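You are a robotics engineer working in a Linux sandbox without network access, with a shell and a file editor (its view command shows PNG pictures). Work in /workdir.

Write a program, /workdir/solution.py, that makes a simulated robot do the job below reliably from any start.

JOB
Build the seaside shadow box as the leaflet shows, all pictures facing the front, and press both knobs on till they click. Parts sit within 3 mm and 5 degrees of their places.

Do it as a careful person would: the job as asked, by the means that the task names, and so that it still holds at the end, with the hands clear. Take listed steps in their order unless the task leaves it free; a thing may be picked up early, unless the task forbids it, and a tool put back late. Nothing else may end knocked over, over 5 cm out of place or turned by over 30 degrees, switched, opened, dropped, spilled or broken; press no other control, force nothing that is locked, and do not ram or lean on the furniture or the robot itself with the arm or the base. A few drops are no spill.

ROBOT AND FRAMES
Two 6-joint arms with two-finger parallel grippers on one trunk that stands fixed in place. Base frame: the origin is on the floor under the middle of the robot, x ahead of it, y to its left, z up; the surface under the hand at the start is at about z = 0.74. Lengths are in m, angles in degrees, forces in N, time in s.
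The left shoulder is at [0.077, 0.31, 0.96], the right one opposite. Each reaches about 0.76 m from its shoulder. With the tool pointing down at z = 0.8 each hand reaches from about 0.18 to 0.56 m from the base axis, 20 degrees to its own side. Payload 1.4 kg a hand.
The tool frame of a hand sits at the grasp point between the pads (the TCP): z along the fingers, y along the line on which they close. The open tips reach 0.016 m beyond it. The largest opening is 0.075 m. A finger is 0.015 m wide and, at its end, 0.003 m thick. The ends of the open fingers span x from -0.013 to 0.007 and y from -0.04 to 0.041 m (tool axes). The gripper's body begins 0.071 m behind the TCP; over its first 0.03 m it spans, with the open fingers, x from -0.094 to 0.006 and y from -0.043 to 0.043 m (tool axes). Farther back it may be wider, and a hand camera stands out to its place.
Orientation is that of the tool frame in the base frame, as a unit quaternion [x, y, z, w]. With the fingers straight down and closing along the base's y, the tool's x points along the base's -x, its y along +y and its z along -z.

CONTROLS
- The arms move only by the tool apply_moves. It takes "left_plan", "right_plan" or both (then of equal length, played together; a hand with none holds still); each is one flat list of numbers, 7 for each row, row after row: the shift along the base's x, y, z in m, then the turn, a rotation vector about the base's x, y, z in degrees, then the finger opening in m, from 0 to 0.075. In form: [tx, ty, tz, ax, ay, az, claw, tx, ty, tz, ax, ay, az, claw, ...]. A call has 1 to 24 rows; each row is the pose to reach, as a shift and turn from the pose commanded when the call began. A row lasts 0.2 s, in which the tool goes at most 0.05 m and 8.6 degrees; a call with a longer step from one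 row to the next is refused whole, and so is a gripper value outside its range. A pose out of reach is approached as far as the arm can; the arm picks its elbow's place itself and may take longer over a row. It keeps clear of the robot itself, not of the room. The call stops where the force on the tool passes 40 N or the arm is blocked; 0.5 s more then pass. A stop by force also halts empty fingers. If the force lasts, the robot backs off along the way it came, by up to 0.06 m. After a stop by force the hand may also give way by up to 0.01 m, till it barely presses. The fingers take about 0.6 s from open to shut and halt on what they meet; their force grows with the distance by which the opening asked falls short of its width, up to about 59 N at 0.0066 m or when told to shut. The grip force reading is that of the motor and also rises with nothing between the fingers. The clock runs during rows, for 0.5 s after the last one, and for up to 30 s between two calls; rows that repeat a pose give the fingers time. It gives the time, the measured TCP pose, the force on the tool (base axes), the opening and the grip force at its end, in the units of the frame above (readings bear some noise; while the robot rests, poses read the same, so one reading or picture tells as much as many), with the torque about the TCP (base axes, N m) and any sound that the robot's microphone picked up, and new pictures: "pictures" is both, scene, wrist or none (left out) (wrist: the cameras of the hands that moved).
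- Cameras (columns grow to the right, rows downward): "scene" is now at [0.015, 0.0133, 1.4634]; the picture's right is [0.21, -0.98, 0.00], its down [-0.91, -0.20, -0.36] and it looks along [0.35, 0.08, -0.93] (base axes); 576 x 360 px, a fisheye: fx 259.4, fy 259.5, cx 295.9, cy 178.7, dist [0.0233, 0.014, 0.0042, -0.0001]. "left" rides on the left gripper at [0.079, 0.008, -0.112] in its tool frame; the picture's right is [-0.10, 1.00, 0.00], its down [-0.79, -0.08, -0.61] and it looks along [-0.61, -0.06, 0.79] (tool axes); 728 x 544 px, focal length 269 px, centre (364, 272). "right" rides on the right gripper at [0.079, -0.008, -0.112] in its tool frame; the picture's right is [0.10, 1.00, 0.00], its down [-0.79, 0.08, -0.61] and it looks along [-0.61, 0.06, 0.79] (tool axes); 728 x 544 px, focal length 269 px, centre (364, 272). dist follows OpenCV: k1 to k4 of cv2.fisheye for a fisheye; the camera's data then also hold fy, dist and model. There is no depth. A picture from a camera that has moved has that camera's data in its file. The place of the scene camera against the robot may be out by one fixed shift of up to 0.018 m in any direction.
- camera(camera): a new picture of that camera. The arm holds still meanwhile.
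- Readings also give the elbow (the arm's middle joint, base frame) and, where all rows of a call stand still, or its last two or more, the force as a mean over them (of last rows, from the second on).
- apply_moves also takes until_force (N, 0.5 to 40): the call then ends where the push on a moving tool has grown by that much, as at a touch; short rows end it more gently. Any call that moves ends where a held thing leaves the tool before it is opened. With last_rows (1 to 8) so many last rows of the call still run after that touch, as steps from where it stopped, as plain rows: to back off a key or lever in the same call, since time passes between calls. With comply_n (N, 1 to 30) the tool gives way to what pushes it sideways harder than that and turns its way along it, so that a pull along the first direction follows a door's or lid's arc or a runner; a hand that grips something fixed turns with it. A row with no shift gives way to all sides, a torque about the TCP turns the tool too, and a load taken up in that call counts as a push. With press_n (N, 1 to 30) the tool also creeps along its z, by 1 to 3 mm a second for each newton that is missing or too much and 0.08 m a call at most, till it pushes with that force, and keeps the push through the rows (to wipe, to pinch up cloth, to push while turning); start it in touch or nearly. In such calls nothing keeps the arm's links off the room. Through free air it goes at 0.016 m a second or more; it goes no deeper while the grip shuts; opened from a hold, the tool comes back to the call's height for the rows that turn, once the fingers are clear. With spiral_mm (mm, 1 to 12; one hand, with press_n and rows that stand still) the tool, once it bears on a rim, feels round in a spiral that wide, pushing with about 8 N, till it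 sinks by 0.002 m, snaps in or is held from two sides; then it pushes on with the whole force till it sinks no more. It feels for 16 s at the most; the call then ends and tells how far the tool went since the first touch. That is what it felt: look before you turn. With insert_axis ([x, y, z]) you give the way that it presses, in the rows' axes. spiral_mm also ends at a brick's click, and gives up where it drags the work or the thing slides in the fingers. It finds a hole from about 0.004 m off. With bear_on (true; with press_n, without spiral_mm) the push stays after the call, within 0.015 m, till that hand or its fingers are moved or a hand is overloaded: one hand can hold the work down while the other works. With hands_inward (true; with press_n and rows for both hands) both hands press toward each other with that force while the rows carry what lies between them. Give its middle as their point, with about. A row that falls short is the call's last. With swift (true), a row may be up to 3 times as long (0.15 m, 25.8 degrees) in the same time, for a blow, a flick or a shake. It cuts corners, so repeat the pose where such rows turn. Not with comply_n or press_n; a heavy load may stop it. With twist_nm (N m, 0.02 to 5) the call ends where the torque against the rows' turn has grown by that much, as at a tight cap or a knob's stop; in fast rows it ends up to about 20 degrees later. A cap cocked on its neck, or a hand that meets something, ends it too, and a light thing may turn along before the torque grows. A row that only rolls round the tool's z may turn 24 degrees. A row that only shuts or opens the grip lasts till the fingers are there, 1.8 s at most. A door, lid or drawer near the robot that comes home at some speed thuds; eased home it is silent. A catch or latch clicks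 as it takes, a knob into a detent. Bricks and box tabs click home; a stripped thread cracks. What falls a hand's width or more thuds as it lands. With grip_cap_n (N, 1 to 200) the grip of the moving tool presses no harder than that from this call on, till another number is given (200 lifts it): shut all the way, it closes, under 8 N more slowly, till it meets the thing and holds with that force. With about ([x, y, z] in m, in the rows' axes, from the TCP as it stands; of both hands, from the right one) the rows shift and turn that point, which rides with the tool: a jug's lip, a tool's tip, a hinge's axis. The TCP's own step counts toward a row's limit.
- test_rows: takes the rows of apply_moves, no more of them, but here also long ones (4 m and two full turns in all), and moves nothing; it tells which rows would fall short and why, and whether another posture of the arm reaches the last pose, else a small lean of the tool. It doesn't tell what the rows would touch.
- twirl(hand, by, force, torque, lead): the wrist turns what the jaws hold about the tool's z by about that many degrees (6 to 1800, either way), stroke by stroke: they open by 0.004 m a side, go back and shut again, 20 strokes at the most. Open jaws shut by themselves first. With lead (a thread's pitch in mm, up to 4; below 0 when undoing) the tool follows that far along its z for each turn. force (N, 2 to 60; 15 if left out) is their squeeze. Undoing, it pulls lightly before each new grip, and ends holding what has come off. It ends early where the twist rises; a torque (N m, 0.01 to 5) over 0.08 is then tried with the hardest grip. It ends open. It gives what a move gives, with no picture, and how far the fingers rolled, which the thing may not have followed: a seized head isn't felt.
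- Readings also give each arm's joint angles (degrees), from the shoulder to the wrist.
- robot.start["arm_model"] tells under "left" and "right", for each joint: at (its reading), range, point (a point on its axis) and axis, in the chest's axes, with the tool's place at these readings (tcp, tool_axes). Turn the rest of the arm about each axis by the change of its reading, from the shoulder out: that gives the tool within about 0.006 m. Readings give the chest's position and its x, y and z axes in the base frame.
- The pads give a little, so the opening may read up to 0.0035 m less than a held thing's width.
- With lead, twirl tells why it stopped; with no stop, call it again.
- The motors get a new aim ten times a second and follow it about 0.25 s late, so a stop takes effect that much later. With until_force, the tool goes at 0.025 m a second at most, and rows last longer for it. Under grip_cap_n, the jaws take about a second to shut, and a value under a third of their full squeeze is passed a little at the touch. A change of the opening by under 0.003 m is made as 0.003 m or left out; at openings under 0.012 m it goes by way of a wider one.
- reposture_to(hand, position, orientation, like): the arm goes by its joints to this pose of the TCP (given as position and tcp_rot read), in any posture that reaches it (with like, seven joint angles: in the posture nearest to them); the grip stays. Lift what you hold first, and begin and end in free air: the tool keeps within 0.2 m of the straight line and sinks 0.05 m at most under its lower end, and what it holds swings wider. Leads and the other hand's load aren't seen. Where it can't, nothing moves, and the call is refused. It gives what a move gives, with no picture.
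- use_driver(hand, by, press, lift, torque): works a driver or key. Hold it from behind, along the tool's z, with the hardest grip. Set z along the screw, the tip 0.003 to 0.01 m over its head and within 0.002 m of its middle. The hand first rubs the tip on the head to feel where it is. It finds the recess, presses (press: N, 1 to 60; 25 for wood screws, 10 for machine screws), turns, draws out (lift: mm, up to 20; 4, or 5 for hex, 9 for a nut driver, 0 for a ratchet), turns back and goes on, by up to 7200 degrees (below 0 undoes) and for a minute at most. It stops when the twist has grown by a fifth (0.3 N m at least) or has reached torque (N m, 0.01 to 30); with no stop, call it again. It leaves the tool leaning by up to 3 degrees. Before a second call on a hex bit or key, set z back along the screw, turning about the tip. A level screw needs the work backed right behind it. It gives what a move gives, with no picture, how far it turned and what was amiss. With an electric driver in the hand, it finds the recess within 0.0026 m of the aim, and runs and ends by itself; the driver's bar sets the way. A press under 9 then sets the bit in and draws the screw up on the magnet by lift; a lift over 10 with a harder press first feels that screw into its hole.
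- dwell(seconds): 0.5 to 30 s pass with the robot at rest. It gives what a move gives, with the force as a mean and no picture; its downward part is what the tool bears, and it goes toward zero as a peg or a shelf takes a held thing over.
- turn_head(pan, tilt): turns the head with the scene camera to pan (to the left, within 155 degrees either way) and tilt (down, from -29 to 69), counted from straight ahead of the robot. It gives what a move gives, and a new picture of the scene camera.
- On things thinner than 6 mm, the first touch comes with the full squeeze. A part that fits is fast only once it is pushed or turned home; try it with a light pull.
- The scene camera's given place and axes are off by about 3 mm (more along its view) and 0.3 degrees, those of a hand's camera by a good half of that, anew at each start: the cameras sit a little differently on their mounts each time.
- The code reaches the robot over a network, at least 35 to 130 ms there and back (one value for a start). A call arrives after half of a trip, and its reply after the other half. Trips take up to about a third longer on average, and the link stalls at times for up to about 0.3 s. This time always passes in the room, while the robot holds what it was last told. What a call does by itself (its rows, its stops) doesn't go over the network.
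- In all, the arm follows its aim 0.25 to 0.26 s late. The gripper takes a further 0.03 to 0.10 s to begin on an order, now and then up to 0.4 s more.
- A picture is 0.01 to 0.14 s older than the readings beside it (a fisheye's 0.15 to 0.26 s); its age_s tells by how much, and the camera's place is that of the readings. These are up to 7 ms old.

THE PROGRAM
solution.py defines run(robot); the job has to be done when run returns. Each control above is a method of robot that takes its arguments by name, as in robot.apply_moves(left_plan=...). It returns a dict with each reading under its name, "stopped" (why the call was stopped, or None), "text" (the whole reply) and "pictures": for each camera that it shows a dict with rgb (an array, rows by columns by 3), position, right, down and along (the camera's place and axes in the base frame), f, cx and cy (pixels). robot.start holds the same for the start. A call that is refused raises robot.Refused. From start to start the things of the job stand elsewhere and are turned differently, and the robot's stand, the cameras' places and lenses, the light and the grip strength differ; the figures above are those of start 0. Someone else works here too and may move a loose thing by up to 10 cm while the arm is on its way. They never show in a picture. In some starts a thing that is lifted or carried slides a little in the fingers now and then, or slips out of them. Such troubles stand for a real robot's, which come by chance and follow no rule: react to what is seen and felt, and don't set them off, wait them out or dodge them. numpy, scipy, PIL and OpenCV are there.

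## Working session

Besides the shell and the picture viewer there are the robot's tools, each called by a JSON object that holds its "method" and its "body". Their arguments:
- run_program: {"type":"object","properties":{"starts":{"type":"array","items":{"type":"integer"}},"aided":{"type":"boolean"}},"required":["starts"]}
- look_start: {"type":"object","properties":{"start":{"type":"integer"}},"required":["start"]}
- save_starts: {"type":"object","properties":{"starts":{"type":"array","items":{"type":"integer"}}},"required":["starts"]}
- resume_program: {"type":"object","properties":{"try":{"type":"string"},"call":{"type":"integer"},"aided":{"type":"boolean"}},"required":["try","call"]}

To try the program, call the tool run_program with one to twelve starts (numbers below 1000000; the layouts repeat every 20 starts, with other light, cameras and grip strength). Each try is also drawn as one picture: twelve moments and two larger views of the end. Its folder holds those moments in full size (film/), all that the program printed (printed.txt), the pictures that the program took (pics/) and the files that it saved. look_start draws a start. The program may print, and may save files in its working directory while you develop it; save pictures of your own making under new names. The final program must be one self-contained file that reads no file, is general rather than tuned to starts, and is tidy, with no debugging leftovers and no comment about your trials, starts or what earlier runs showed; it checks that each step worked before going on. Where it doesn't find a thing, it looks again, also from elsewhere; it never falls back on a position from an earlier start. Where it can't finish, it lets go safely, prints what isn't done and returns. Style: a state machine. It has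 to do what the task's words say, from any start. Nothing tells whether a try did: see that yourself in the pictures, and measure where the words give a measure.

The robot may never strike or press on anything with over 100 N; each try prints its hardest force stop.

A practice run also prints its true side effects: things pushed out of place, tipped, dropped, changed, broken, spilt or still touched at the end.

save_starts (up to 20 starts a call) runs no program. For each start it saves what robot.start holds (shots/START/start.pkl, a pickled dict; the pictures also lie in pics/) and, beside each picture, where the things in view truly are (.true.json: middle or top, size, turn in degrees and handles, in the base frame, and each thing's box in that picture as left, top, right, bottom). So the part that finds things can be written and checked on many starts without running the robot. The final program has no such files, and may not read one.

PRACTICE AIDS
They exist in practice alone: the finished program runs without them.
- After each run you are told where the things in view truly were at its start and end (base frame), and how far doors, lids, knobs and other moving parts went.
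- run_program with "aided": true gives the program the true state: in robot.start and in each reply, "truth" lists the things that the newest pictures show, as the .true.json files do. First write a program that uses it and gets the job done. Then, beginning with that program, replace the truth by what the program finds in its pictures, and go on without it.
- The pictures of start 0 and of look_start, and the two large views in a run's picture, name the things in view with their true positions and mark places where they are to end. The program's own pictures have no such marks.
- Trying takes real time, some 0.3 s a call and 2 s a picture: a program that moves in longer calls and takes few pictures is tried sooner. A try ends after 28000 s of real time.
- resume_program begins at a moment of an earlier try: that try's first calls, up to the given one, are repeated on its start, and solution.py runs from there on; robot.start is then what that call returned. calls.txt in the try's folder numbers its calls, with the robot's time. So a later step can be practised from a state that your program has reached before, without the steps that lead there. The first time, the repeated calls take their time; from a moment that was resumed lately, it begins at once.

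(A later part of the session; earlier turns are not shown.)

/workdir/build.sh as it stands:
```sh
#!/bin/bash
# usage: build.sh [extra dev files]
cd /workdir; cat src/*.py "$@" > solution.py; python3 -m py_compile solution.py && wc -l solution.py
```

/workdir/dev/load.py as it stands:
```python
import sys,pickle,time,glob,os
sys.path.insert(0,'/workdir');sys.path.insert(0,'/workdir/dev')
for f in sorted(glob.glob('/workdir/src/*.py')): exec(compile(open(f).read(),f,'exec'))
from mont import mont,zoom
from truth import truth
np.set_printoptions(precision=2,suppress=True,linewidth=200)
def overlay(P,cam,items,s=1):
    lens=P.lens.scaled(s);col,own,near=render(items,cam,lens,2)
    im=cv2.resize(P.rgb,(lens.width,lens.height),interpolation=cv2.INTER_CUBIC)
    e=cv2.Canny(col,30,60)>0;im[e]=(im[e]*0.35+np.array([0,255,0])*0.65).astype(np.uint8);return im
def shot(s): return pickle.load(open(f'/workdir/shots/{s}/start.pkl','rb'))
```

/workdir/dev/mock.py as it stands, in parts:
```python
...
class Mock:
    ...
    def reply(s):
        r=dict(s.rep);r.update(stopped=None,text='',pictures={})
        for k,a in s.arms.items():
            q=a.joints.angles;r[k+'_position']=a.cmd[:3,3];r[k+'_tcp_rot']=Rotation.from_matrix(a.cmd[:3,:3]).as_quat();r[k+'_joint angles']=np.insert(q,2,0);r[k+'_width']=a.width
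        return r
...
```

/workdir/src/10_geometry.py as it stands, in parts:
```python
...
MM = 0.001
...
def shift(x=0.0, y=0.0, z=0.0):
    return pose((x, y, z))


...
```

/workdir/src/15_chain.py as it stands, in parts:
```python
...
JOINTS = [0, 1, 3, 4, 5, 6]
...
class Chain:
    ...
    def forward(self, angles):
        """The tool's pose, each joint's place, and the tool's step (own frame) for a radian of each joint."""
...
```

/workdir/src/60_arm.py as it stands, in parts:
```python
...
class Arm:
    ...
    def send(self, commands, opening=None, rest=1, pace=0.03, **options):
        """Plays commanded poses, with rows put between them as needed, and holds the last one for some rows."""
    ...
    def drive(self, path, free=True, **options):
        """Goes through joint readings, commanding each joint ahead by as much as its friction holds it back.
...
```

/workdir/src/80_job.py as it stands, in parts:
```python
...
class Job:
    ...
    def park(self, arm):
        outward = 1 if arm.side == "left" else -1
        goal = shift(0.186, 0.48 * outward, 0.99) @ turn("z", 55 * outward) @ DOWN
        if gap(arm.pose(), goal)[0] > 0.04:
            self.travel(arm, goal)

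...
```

```bash
cd /workdir && cat > dev/exp2.py <<'E'


import pickle
def run(robot):
    job = Job(robot); rng = np.random.default_rng(1); out = []
    np.set_printoptions(precision=1, suppress=True, linewidth=200)
    right, arm = job.arms["right"], job.arms["left"]
    job.park(right)
    base = np.array([45, 45, 52, 75, 86, 0.0])
    arm.drive(list(np.linspace(arm.joints.angles, base, 20)))
    B = arm.chain.forward(base)[0]
    def go(z, tag, rest=1):
        arm.send([shift(z=z * MM) @ B], rest=rest)
        out.append((tag, z, (arm.joints.reading - B)[:3, 3] * 1000, np.array(arm.reply["left_joint angles"])[JOINTS] - base, arm.reply["left_contact_force"]))
    for k in range(5): go(10, "rep"); go(0, "rep")
    for k in range(4): go(0, "still")
    for z in range(1, 14): go(-z, "stair")
    for k in range(4): go(10, "long", 8); go(0, "long", 8)
    open("exp.txt", "w").write("\n".join(" ".join(map(str, o)) for o in out))
E
./build.sh dev/exp2.py
```

```text
2000 solution.py
```

{"method": "run_program", "body": {"starts": [0]}}

```text
start 0: the program ran to its end; ended at 62 s after 39 calls; force stops 0; side effects: none; picture: runs/017_start0/film.png
truly, at the start (base frame, m): shadow box frame middle [0.357, -0.117, 0.8], turned 119.0 degrees; surf cutout middle [0.278, 0.306, 0.76], turned -92.0 degrees; beach hut cutout middle [0.274, 0.159, 0.77], turned -92.0 degrees; boat cutout middle [0.329, 0.157, 0.778], turned -92.0 degrees; wave cutout middle [0.333, 0.304, 0.765], turned -92.0 degrees; pier cutout middle [0.394, 0.315, 0.778], turned -92.0 degrees; lighthouse cutout middle [0.389, 0.145, 0.791], turned -92.0 degrees; big wheel cutout middle [0.391, 0.225, 0.791], turned -92.0 degrees; striped side panel middle [0.468, 0.304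, 0.792], turned -92.0 degrees; striped side panel middle [0.465, 0.172, 0.792], turned -92.0 degrees; sky panel middle [0.501, -0.369, 0.792], turned -91.0 degrees; clear pane middle [0.446, -0.368, 0.792], turned -91.0 degrees; top frame middle [0.303, -0.344, 0.77], turned 141.0 degrees; corner knob middle [0.301, -0.481, 0.756], turned 65.0 degrees; corner knob middle [0.463, -0.497, 0.756], turned 167.0 degrees; cutout board middle [0.382, 0.241, 0.75], turned -92.0 degrees
truly, at the end (base frame, m): shadow box frame middle [0.343, -0.057, 0.8], turned 119.0 degrees; surf cutout middle [0.278, 0.306, 0.76], turned -92.0 degrees; beach hut cutout middle [0.274, 0.159, 0.77], turned -92.0 degrees; boat cutout middle [0.329, 0.157, 0.778], turned -92.0 degrees; wave cutout middle [0.333, 0.304, 0.765], turned -92.0 degrees; pier cutout middle [0.394, 0.315, 0.778], turned -92.0 degrees; lighthouse cutout middle [0.389, 0.145, 0.791], turned -92.0 degrees; big wheel cutout middle [0.391, 0.225, 0.791], turned -92.0 degrees; striped side panel middle [0.468, 0.304, 0.792], turned -92.0 degrees; striped side panel middle [0.465, 0.172, 0.792], turned -92.0 degrees; sky panel middle [0.501, -0.369, 0.792], turned -91.0 degrees; clear pane middle [0.446, -0.368, 0.792], turned -91.0 degrees; top frame middle [0.303, -0.344, 0.77], turned 141.0 degrees; corner knob middle [0.301, -0.481, 0.756], turned 65.0 degrees; corner knob middle [0.463, -0.497, 0.756], turned 167.0 degrees; cutout board middle [0.382, 0.241, 0.75], turned -92.0 degrees
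```

```bash
cd /workdir && cat runs/017_start0/exp.txt
```

```text
rep 10 [ 0.1 -0.3 12.6] [ 0.   0.  -2.9  2.3 -0.1  0. ] [-3.2, 3.7, -1.3]
rep 0 [-0.2  0.   0.4] [ 0.   0.2 -0.4  0.4 -0.1  0. ] [1.2, -0.8, 1.3]
rep 10 [-0.2  0.3 11.7] [ 0.   0.  -2.7  2.4 -0.1  0. ] [-3.1, 2.9, -0.6]
rep 0 [-0.9  0.5 -1.4] [ 0.   0.2  0.   0.2 -0.1  0. ] [2.2, -2.0, 0.7]
rep 10 [-0.7  0.1 11.8] [ 0.1  0.  -2.7  2.4 -0.1  0. ] [-1.8, 2.4, 0.1]
rep 0 [-0.4 -0.5  1.2] [ 0.   0.2 -0.6  0.4 -0.1  0. ] [1.2, -1.6, 0.9]
rep 10 [-0.3 -0.9 12.6] [ 0.1  0.  -2.9  2.4 -0.1  0. ] [-2.8, 2.6, -1.8]
rep 0 [-0.7 -0.3  0.3] [ 0.1  0.2 -0.5  0.4 -0.1  0. ] [3.0, -2.6, 0.8]
rep 10 [-1.2  0.   9.5] [ 0.1  0.1 -2.3  2.2 -0.1  0. ] [-4.8, 4.5, -2.3]
rep 0 [-1.2  0.7 -3. ] [ 0.   0.2  0.3  0.  -0.1  0. ] [2.9, -2.2, 0.4]
still 0 [-1.3  0.7 -3.1] [ 0.   0.2  0.3  0.  -0.1  0. ] [1.3, -2.1, 0.4]
still 0 [-1.3  0.7 -3.1] [ 0.   0.2  0.3  0.  -0.1  0. ] [1.5, -2.3, 1.2]
still 0 [-1.3  0.7 -3.1] [ 0.   0.2  0.3  0.  -0.1  0. ] [2.5, -1.8, 0.3]
still 0 [-1.3  0.7 -3.1] [ 0.   0.2  0.3  0.  -0.1  0. ] [2.3, -1.9, 0.5]
stair -1 [-1.1  1.  -3.2] [ 0.   0.2  0.4  0.  -0.1  0. ] [0.7, -0.8, -0.8]
stair -2 [-1.1  0.7 -3.3] [ 0.   0.2  0.4 -0.1 -0.1  0. ] [0.0, 0.2, -0.4]
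stair -3 [-0.3  0.7 -3.2] [ 0.   0.2  0.4 -0.2 -0.1  0. ] [1.3, -0.8, 0.3]
stair -4 [-0.4  0.1 -5.9] [ 0.   0.2  0.9 -0.7 -0.1  0. ] [2.6, -1.9, 1.4]
stair -5 [-0.1  0.5 -6. ] [-0.1  0.2  0.9 -0.7 -0.1  0. ] [0.1, -0.4, -0.4]
stair -6 [ 0.1  0.2 -6. ] [ 0.   0.2  1.  -0.9 -0.1  0. ] [1.2, -1.5, 0.0]
stair -7 [-0.1  0.  -7.6] [ 0.   0.3  1.3 -1.2 -0.1  0. ] [2.3, -2.0, 1.6]
stair -8 [-0.1 -0.1 -9.9] [ 0.   0.3  1.8 -1.6 -0.1  0. ] [2.4, -2.4, 0.4]
stair -9 [ -0.7   0.6 -11.8] [ 0.   0.3  2.2 -1.9 -0.1  0. ] [1.8, -2.5, 0.6]
stair -10 [ -0.1   0.8 -13.2] [-0.1  0.3  2.5 -2.2 -0.1  0. ] [2.5, -2.2, 0.5]
stair -11 [ -0.   -0.3 -13.5] [ 0.   0.3  2.5 -2.4 -0.1  0. ] [2.4, -1.6, 0.3]
stair -12 [ -0.   -0.3 -13.5] [ 0.   0.3  2.5 -2.4 -0.1  0. ] [2.0, -2.4, 1.0]
stair -13 [ -0.1  -0.1 -14.8] [ 0.   0.3  2.8 -2.6 -0.1  0. ] [3.1, -1.9, 1.8]
long 10 [ 0.5 -0.8 13.1] [ 0.   0.  -3.   2.3 -0.1  0. ] [-1.9, 2.5, -0.8]
long 0 [ 0.4 -0.2 -0.7] [ 0.   0.2 -0.2  0.1 -0.1  0. ] [0.7, -1.0, 0.2]
long 10 [ 0.9  0.4 10.9] [-0.1  0.  -2.6  2.1 -0.1  0. ] [-2.3, 2.1, -1.0]
long 0 [-0.   0.9 -3.8] [-0.1  0.2  0.4 -0.3 -0.1  0. ] [1.8, -3.3, 0.9]
long 10 [0.4 0.7 9.9] [-0.1  0.1 -2.4  2.1 -0.1  0. ] [-2.2, 2.7, -0.6]
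long 0 [ 1.1  0.  -0.1] [-0.1  0.2 -0.4  0.1 -0.1  0. ] [0.6, -0.5, 0.3]
long 10 [ 1.   0.  11.7] [-0.1  0.1 -2.8  2.3 -0.1  0. ] [-3.6, 2.8, -2.0]
long 0 [ 1.2 -1.2  4.1] [ 0.   0.2 -1.4  0.8 -0.1  0. ] [0.5, -0.1, 1.0]
```

```bash
cd /workdir && show(){ awk -v a=$2 -v b=$3 '$1>=a && $1<=b' runs/013_start$1/log.txt | cut -c1-${4:-210}; }; show 3 131 154 | grep -v "settle\|glide"; echo; show 6 308 326| grep -v "settle\|glide"; python3 dev/pl.py 1,6,10,15,19 2>&1 | cut -c1-900
```

```text
 131  202   look#26 box 500:0.90 d3.5 (-0.1 0.3 -0.2)(-0.1 -0.0 0.1) err(4 -6 -0) y-1.0 t0/0 | beach huts 121:0.72 d0.8 (0.2 0.1 -0.0)(0.2 -0.2 0.0) err(5 -5 -1) y-1.1 t1/1 
 131  202   lower True (-0.4 -0.1 0.1)(0.6 -0.1 -0.1)
 131  202 STATE release beach huts 
 132  204   jaws 13.1 (1.7 0.0 3.9)(-0.0 0.3 -0.0) F(-2.3 2.2 0.6) T(0.03 -0.01 -0.05)
 134  206   look#27 box 500:0.88 d2.8 (0.1 0.2 0.8)(0.0 -0.1 -0.1) err(4 -6 -0) y-1.1 t0/0 | beach huts 186:0.72 d3.0 (0.2 0.1 0.1)(-0.4 -0.1 -0.2) err(4 -5 -2) y-1.2 t0/0 
 134  208 STATE drag boat box (0.448 -0.128) -65 -> (0.340 -0.060) 0
 136  215   travel left (0.186 0.480 0.990) (-1.3 0.9 -0.1)(0.3 0.3 -0.1) q (-57 -2 104 80 87 0) off (1.6 0.1 -0.1 -3.1 2.6 -0.0) w13.1
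 138  220   travel right (0.366 -0.077 0.878) (1.1 -0.1 -1.4)(0.1 0.2 0.1) q (34 33 83 60 89 9) off (0.6 2.9 -2.4 3.2 1.3 1.3) w34.0
 139  222   look#28 box 500:0.31 d3.4 (-5.9 -4.5 -0.9)(0.1 0.7 0.4) err(3 -7 -0) y-1.3 t0/0 BAD:cutout board 500:0.26,panel board 500:0.00,boat 232:0.10,pier 312:0.25,lighthouse 258:0.01,big wheel 458:0.04
 139  224   seek box True (0.439 -0.112 0.740) -66 err(-5 10 -1) y-1.6 t0/0
 139  224   look#29 box 500:0.84 d0.4 (0.1 0.2 -0.3)(0.2 -0.0 -0.0) err(-5 10 -1) y-1.7 t0/0 BAD:cutout board 500:0.28,panel board 500:0.03,boat 240:0.08,pier 317:0.24,lighthouse 255:0.01,big wheel 461:0.03
 139  224 STATE pick boat x0 lean-30 yaw180
 141  230   travel right (0.186 -0.480 0.990) (4.6 -4.0 2.0)(-0.3 0.8 -0.5) q (-55 -7 109 73 88 -1) off (0.4 3.0 -2.9 3.7 1.8 1.4) w34.0
 143  236   travel left (0.354 0.109 0.839) (1.7 2.3 2.0)(0.6 -0.3 -0.1) q (25 17 120 32 61 -59) off (1.8 -0.1 0.1 -3.2 2.6 0.1) w22.1
 144  237   look#30 cutout board 500:0.90 d4.1 (-0.2 2.0 -3.2)(-0.2 0.1 -0.3) err(7 -4 -1) y-0.9 t0/0 | boat 164:0.48 d3.7 (-0.4 1.5 -3.2)(-0.2 0.1 -0.4) err(5 -3 -0) y-0.4 t1/0 BAD:box 500:0.32,beach huts 32:0
 147  240   look#31 cutout board 500:0.91 d1.8 (-1.1 0.6 -0.6)(-0.0 0.0 0.2) err(7 -4 -1) y-0.9 t0/0 | boat 204:0.28 d1.4 (-1.0 0.9 -0.5)(-0.0 0.0 0.2) err(5 -3 -0) y-0.4 t1/0 BAD:box 481:0.26,wave 252:0.37
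 150  243   jaws 3.1 (-0.1 0.5 -0.1)(-0.2 0.0 0.1) F(0.3 0.1 -0.1) T(-0.01 0.02 0.03)
 152  247   look#32 cutout board 500:0.85 d3.0 (1.7 -0.3 -0.2)(-0.0 -0.1 -0.2) err(7 -5 -1) y-0.9 t0/0 | boat 112:0.46 d0.9 (0.2 -0.7 -0.0)(-1.1 -0.1 -0.7) err(5 -3 -0) y-2.2 t0/1 BAD:box 500:0.35,beach huts 67
 152  247 STATE carry boat in hand (0.5 0.4 -0.3)(1.3 -0.5 -0.0)
 153  253   travel left (0.437 -0.148 0.874) (1.1 -0.5 1.0)(0.2 0.2 0.4) q (47 63 36 56 80 -15) off (1.8 -0.2 0.1 -3.1 2.5 0.2) w3.1
 154  254   look#33 box 500:0.28 d3.3 (0.1 -3.6 1.9)(-0.5 -0.2 0.0) err(-5 10 -1) y-1.8 t0/0 | boat 111:0.50 d0.6 (0.1 -0.0 0.0)(-0.0 -0.0 -0.0) err(1 -5 1) y-2.3 t0/2 BAD:surf 381:0.38
 154  255   seek box True (0.446 -0.129 0.740) -65 err(2 -7 -1) y-1.3 t0/0
 154  255   look#34 box 500:0.70 d0.8 (-0.1 -0.0 0.2)(-0.0 0.0 -0.0) err(2 -8 -1) y-1.3 t0/0 | boat 115:0.50 d0.6 (0.0 0.0 0.0)(-0.0 -0.0 -0.0) err(1 -6 -0) y-2.3 t0/2 
 154  255 STATE carry boat in hand (0.4 0.4 -0.3)(1.4 -0.6 0.0)
 154  255 TROUBLE the boat cannot be brought to its seat
 154  255 RECOVER after carry boat

 309  587   look#65 box 500:0.94 d3.0 (-1.0 -0.0 0.3)(0.0 0.2 -0.0) err(-11 1 -0) y0.5 t0/0 | big wheel 236:0.79 d0.5 (-0.0 -0.0 -0.0)(-0.0 0.0 0.0) err(-11 0 -0) y0.8 t0/0 BAD:beach huts 451:0.33,boat 206:0.19
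 310  589    down (-0.2 0.6 6.9)(0.2 0.1 0.7) F(-1.9 2.9 0.3) T(0.01 0.00 -0.03)
 311  591    down (0.0 -0.0 2.5)(0.1 0.2 0.5) F(0.0 0.5 1.4) T(0.02 0.01 -0.01)
 312  592    down (0.6 0.8 0.5)(0.3 0.2 0.4) F(-0.9 0.2 2.0) T(0.07 0.04 0.04)
 313  594    down (0.3 0.5 0.4)(0.4 0.2 0.3) F(-1.6 3.4 1.2) T(0.06 0.05 -0.02)
 314  596   look#66 box 500:0.94 d3.1 (-0.5 0.2 -0.3)(0.0 0.0 -0.1) err(-11 1 -0) y0.4 t0/0 | big wheel 233:0.76 d0.9 (-0.4 -0.1 -0.0)(-0.1 0.3 -0.0) err(-11 1 -0) y0.9 t1/0 BAD:beach huts 466:0.35,boat 222:0.1
 314  596   lower True (0.1 0.3 0.7)(0.4 0.6 0.4)
 314  596 STATE release big wheel 
 315  598   jaws 12.9 (-1.2 -1.5 0.8)(0.5 -0.2 -0.3) F(-0.5 0.6 1.5) T(0.04 0.02 0.00)
 317  602   look#67 box 500:0.94 d2.2 (1.1 0.5 0.5)(-0.0 0.0 0.0) err(-11 1 -0) y0.4 t0/0 | big wheel 300:0.69 d3.8 (1.3 0.7 0.4)(1.0 -0.1 0.4) err(-11 1 -1) y0.8 t1/1 BAD:boat 162:0.22
 317  602 STATE pick left side panel x-20 lean-30 yaw180
 319  607   travel left (0.558 0.113 0.867) (0.2 1.0 7.1)(1.4 -0.7 0.3) q (17 62 36 67 63 -66) off (-1.0 1.2 -0.9 4.6 -0.7 -2.4) w22.1
 320  608   look#68 cutout board 500:0.18 d3.6 (-0.5 -0.4 0.0)(-0.0 -0.0 -0.3) err(-14 1 -1) y0.9 t0/0 | left side panel 500:0.03 d2.8 (0.0 -0.8 -0.0)(-0.0 -0.0 -0.3) err(-13 3 -1) y1.0 t0/0 BAD:box 500:0.08,pa
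 320  609   seek cutout board False (0.471 0.147 0.740) -87 err(-14 1 -1) y0.9 t0/0
 320  609 TROUBLE the cutout board is not in sight
 320  609 RECOVER after pick left side panel
 322  617   travel left (0.186 0.480 0.990) (-0.0 0.3 -2.8)(0.4 0.6 0.5) q (-54 -3 105 73 90 2) off (-1.0 1.2 -0.9 4.6 -0.7 -2.3) w22.1
 323  620   seek box True (0.430 -0.100 0.740) -1 err(-11 1 -1) y0.4 t0/0
 323  620   seek cutout board True (0.470 0.148 0.740) -87 
 323  621   seek panel board True (0.463 -0.440 0.740) -87 err(-7 -1 -1) y0.7 t0/0
 323  621   seek top frame True (0.371 -0.391 0.753) 3 err(-9 -1 1) y0.3 t4/4
 323  621   seek front knob True (0.388 -0.569 0.747) 0 err(-7 -2 -1) y-34.0 t0/0
 323  621   seek back knob True (0.430 -0.559 0.747) 0 err(35 8 -1) y-34.0 t0/0
 323  621 STATE pick left side panel x-20 lean-30 yaw180
 325  627   travel left (0.557 0.113 0.867) (0.8 2.6 7.1)(1.2 -0.4 -0.0) q (17 60 40 65 62 -66) off (-1.0 1.2 -0.9 4.6 -0.7 -2.3) w22.1
 326  629   look#69 cutout board 500:0.94 d4.9 (1.6 4.0 0.8)(0.0 -0.1 0.0) err(-13 2 -1) y0.8 t0/0 | left side panel 249:0.49 d3.9 (1.6 4.1 0.9)(0.0 -0.1 0.0) err(-12 3 -0) y0.8 t0/0 
== 1 (0.53,-0.14,-23)  [box r t16 n37 room28]->(0.44,-0.06,0) sur(0,-30,h93,c3) bea(0,-15,h30,c2) boa(0,-30,h30,c2) wav(-24,-15,h37,c5) pie(0,-15,h30,c2) lig(0,-30,h30,c1) big(0,-30,h51,c1) pull20 [cut l t11 n37 room28]->(0.47,0.17,-92) lef(-20,-30,h126,c2) [box r t16 n22 room28] [box r t16 n37 room32]->(0.42,-0.12,90) rig(0,-30,h126,c1) sky(0,30,h126,c3) pan(0,15,h126,c2) top(0,0,h30,c1) fro(0,0,h24,c3) bac(0,0,h24,c3) 3s
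== 6 (0.51,-0.17,33)  [box r t16 n37 room24]->(0.42,-0.12,-75) sur(-36,-15,h93,c3) bea(0,-15,h30,c2) boa(0,-30,h30,c2) wav(0,-30,h44,c5) pie(-12,-15,h37,c3) [box r t16 n37 room24]->(0.44,-0.10,0) lig(0,-30,h30,c3) big(0,-30,h51,c1) [box r t16 n37 room36]->(0.46,-0.14,-30) lef(20,30,h126,c5) [box r t16 n37 room28]->(0.42,-0.16,90) rig(0,-45,h126,c1) sky(25,30,h126,c4) pan(0,15,h126,c2) top(0,0,h30,c1) fro(0,0,h24,c3) bac(0,0,h24,c3) 3s
== 10 (0.47,-0.10,57)  [box r t16 n37 room20]->(0.42,-0.02,0) sur(-36,-15,h93,c2) bea(0,-15,h30,c2) boa(0,-30,h30,c1) wav(-24,0,h51,c4) pie(0,0,h30,c2) lig(0,-30,h30,c1) big(0,-15,h51,c1) lef(-20,-30,h126,c2) rig(20,-45,h126,c3) sky(25,-45,h126,c3) pan(0,-15,h126,c1) top(-12,-15,h30,c1) fro(0,0,h24,c3) [box r t14 n37 room20]->(0.44,-0.16,0) bac(0,0,h24,c4) 3s
== 15 (0.51,-0.03,-19)  sur(0,-30,h93,c3) bea(0,-15,h30,c3) boa(0,-30,h30,c4) wav(0,-30,h58,c5) pie(-12,-15,h30,c2) lig(0,-30,h30,c5) big(0,-30,h51,c1) lef(20,30,h126,c3) [box l t16 n37 room28]->(0.42,-0.04,90) rig(0,-15,h126,c2) pull50 [pan r t8 n37 room32]->(0.44,-0.33,-90) sky(0,-15,h126,c3) pan(0,-30,h126,c2) top(-12,0,h30,c2) fro(0,0,h24,c3) bac(0,0,h24,c3) 3s
== 19 (0.58,0.06,-89)  [box l t16 n37 room24]->(0.40,0.04,-90) sur(-24,0,h93,c2) bea(0,0,h30,c2) boa(0,-15,h30,c2) wav(-24,0,h37,c4) pie(0,0,h30,c2) lig(0,-15,h30,c2) big(0,-15,h51,c1) pull20 [cut l t11 n37 room52]->(0.48,0.33,-90) lef(20,-30,h126,c1) rig(0,-30,h126,c1) sky(-25,-45,h126,c3) pan(0,-15,h126,c2) top(0,-15,h30,c1) fro(0,0,h24,c5) bac(0,0,h24,c4) 3s
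```

```bash
cd /workdir && ls && wc -l src/*.py dev/*.py && cat build.sh && cat src/00_head.py src/10_geometry.py src/15_chain.py
```

```text
__pycache__
build.sh
dev
lib0.py
mont.py
pics
runs
shots
solution.py
src
start0
tab.py
tab.txt
v
     7 src/00_head.py
    85 src/10_geometry.py
    68 src/15_chain.py
   162 src/20_render.py
   239 src/30_track.py
   254 src/40_parts.py
   120 src/50_belief.py
   150 src/55_view.py
   215 src/60_arm.py
   126 src/65_kit.py
   236 src/70_plan.py
   319 src/80_job.py
    40 dev/ba.py
    32 dev/base.py
    71 dev/boxmodel.py
    18 dev/cam.py
    34 dev/cheat.py
    41 dev/click_box.py
   104 dev/dbg.py
    17 dev/e1.py
    17 dev/e2.py
    37 dev/e3.py
    36 dev/e4.py
    40 dev/e5.py
    19 dev/exp2.py
    27 dev/f1.py
     4 dev/f10.py
    15 dev/f11.py
    20 dev/f12.py
    17 dev/f2.py
     5 dev/f3.py
    27 dev/f4.py
    34 dev/f5.py
    22 dev/f6.py
     8 dev/f7.py
     7 dev/f8.py
     7 dev/f9.py
    18 dev/fg.py
    28 dev/kin.py
    32 dev/lk.py
    11 dev/load.py
    10 dev/m2.py
    44 dev/mock.py
    46 dev/ortho.py
    12 dev/p1.py
    12 dev/pair.py
    23 dev/parts2.py
    51 dev/pl.py
    28 dev/s1.py
    18 dev/sh.py
    14 dev/t1.py
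     9 dev/t2.py
    28 dev/t3.py
    30 dev/t4.py
    17 dev/t5.py
     7 dev/truth.py
    31 dev/util.py
    18 dev/x1.py
    15 dev/x1a.py
  3182 total
#!/bin/bash
# usage: build.sh [extra dev files]
cd /workdir; cat src/*.py "$@" > solution.py; python3 -m py_compile solution.py && wc -l solution.py
"""Builds the seaside shadow box with two soft arms, guided by the hand cameras."""
import itertools

import cv2
import numpy as np
from scipy.spatial.transform import Rotation

# ---------------------------------------------------------------------------
# Poses (4 x 4 matrices; lengths in m, angles in degrees unless said otherwise)
# ---------------------------------------------------------------------------
MM = 0.001


def rotation(vector):
    """Rotation matrix of a rotation vector in radians."""
    return cv2.Rodrigues(np.asarray(vector, float))[0]


def rotation_vector(matrix):
    """Rotation vector, in radians, of a rotation matrix."""
    return Rotation.from_matrix(matrix[:3, :3]).as_rotvec()


def pose(position=(0, 0, 0), matrix=None):
    result = np.eye(4)
    result[:3, 3] = position
    if matrix is not None:
        result[:3, :3] = matrix
    return result


def shift(x=0.0, y=0.0, z=0.0):
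    return pose((x, y, z))


def turn(axis, degrees):
    return pose(matrix=rotation(np.radians(degrees) * np.eye(3)["xyz".index(axis)]))


def inverse(T):
    return pose(-T[:3, :3].T @ T[:3, 3], T[:3, :3].T)


def apply(T, points):
    return np.asarray(points, float) @ T[:3, :3].T + T[:3, 3]


def nudge(step):
    """The pose of a small step: three shifts, then a rotation vector in radians."""
    return pose(step[:3], rotation(step[3:]))


def step_of(T):
    return np.r_[T[:3, 3], rotation_vector(T)]


def cross_matrix(v):
    return np.array([[0, -v[2], v[1]], [v[2], 0, -v[0]], [-v[1], v[0], 0.0]])


def adjoint(T):
    """Carries a small step from the frame T into the frame that T is given in."""
    result = np.zeros((6, 6))
    result[:3, :3] = result[3:, 3:] = T[:3, :3]
    result[:3, 3:] = cross_matrix(T[:3, 3]) @ T[:3, :3]
    return result


def heading(T):
    return np.degrees(np.arctan2(T[1, 0], T[0, 0]))


def tilt(T):
    return np.degrees(np.arccos(np.clip(T[2, 2], -1, 1)))


def wrap(degrees, period=360):
    return (degrees + period / 2) % period - period / 2


def blend(A, B, share):
    """The pose that share of the way from A to B."""
    arc = rotation_vector(B[:3, :3] @ A[:3, :3].T)
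    return pose(A[:3, 3] + share * (B[:3, 3] - A[:3, 3]), rotation(share * arc) @ A[:3, :3])


def gap(A, B):
    """Distance (m) and angle (degrees) between two poses."""
    return (np.linalg.norm(A[:3, 3] - B[:3, 3]),
            np.degrees(np.linalg.norm(rotation_vector(A[:3, :3].T @ B[:3, :3]))))


# ---------------------------------------------------------------------------
# Arm kinematics
# ---------------------------------------------------------------------------
JOINTS = [0, 1, 3, 4, 5, 6]


def spins(axis, radians):
    """Rotation matrices about one axis, one for each angle."""
    K = cross_matrix(axis)
    radians = np.asarray(radians)[..., None, None]
    return np.eye(3) + np.sin(radians) * K + (1 - np.cos(radians)) * (K @ K)


def swing(axis, a, b):
    """The angle about the axis, in radians, that takes direction a toward direction b."""
    return np.arctan2(np.cross(a, b) @ axis, (a * b).sum(-1) - (a @ axis) * (b @ axis))


class Chain:
    """One arm: a swivel, three parallel hinges, and a wrist whose two axes meet."""

    def __init__(self, start, side):
        model, chest = start["arm_model"][side], pose(start["chest position"], np.array(start["chest axes"]).T)
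        self.rest, self.limits = np.array(model["at"])[JOINTS], np.array(model["range"])[JOINTS]
        self.points = apply(chest, model["point"])[JOINTS]
        self.axes = np.array(model["axis"])[JOINTS] @ chest[:3, :3].T
        self.axes /= np.linalg.norm(self.axes, axis=1)[:, None]
        self.tool = chest @ pose(model["tcp"], Rotation.from_matrix(np.array(model["tool_axes"]).T).as_matrix())
        self.wrist = self.points[5] + self.axes[5] * ((self.points[4] - self.points[5]) @ self.axes[5])

    def forward(self, angles):
        """The tool's pose, each joint's place, and the tool's step (own frame) for a radian of each joint."""
        T, places, axes = np.eye(4), [], []
        for point, axis, angle in zip(self.points, self.axes, np.radians(angles - self.rest)):
            places.append(apply(T, point))
            axes.append(T[:3, :3] @ axis)
            R = rotation(axis * angle)
            T = T @ pose(point - R @ point, R)
        T, places, axes = T @ self.tool, np.array(places), np.array(axes)
        return T, places, np.vstack([(np.cross(axes, T[:3, 3] - places) @ T[:3, :3]).T, (axes @ T[:3, :3]).T])

    def solve(self, poses, offsets=0.0):
        """Joint angles (less offsets) for tool poses, and the degrees to spare (below 0: out of reach)."""
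        poses = np.asarray(poses)
        swivel, hinge, _, _, bend, roll = self.axes
        base, shoulder, elbow, knuckle = self.points[:4]
        wrist = poses[..., :3, :3] @ apply(inverse(self.tool), self.wrist) + poses[..., :3, 3] - base
        first = swing(swivel, self.wrist - base, wrist)
        back = spins(swivel, -first)
        rest = back @ poses[..., :3, :3] @ self.tool[:3, :3].T
        pointing = rest @ roll
        a, b = hinge @ roll, hinge @ np.cross(bend, roll)
        fifth = np.sign(b) * (np.arcsin(np.clip(pointing @ hinge, -1, 1)) - np.arcsin(a))
        pitch = swing(hinge, spins(bend, fifth) @ roll, pointing)
        sixth = swing(roll, bend, spins(bend, -fifth) @ spins(hinge, -pitch) @ rest @ bend)
        span = (back @ wrist[..., None])[..., 0] + base - spins(hinge, pitch) @ (self.wrist - knuckle) - shoulder
        upper, fore = elbow - shoulder, knuckle - elbow
        sizes = np.linalg.norm(upper), np.linalg.norm(fore)
        cosine = ((span ** 2).sum(-1) - sizes[0] ** 2 - sizes[1] ** 2) / (2 * sizes[0] * sizes[1])
        third = np.arccos(np.clip(cosine, -1, 1)) - swing(hinge, upper, fore)
        second = swing(hinge, upper + spins(hinge, third) @ fore, span)
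        angles = np.stack([first, second, third, pitch - second - third, fifth, sixth], -1)
        middle = self.limits.mean(1)
        angles = middle + wrap(self.rest + np.degrees(angles) - offsets - middle)
        spare = np.minimum(angles - self.limits[:, 0], self.limits[:, 1] - angles).min(-1)
        return angles, np.minimum(spare, (0.97 - cosine) * 100)
```

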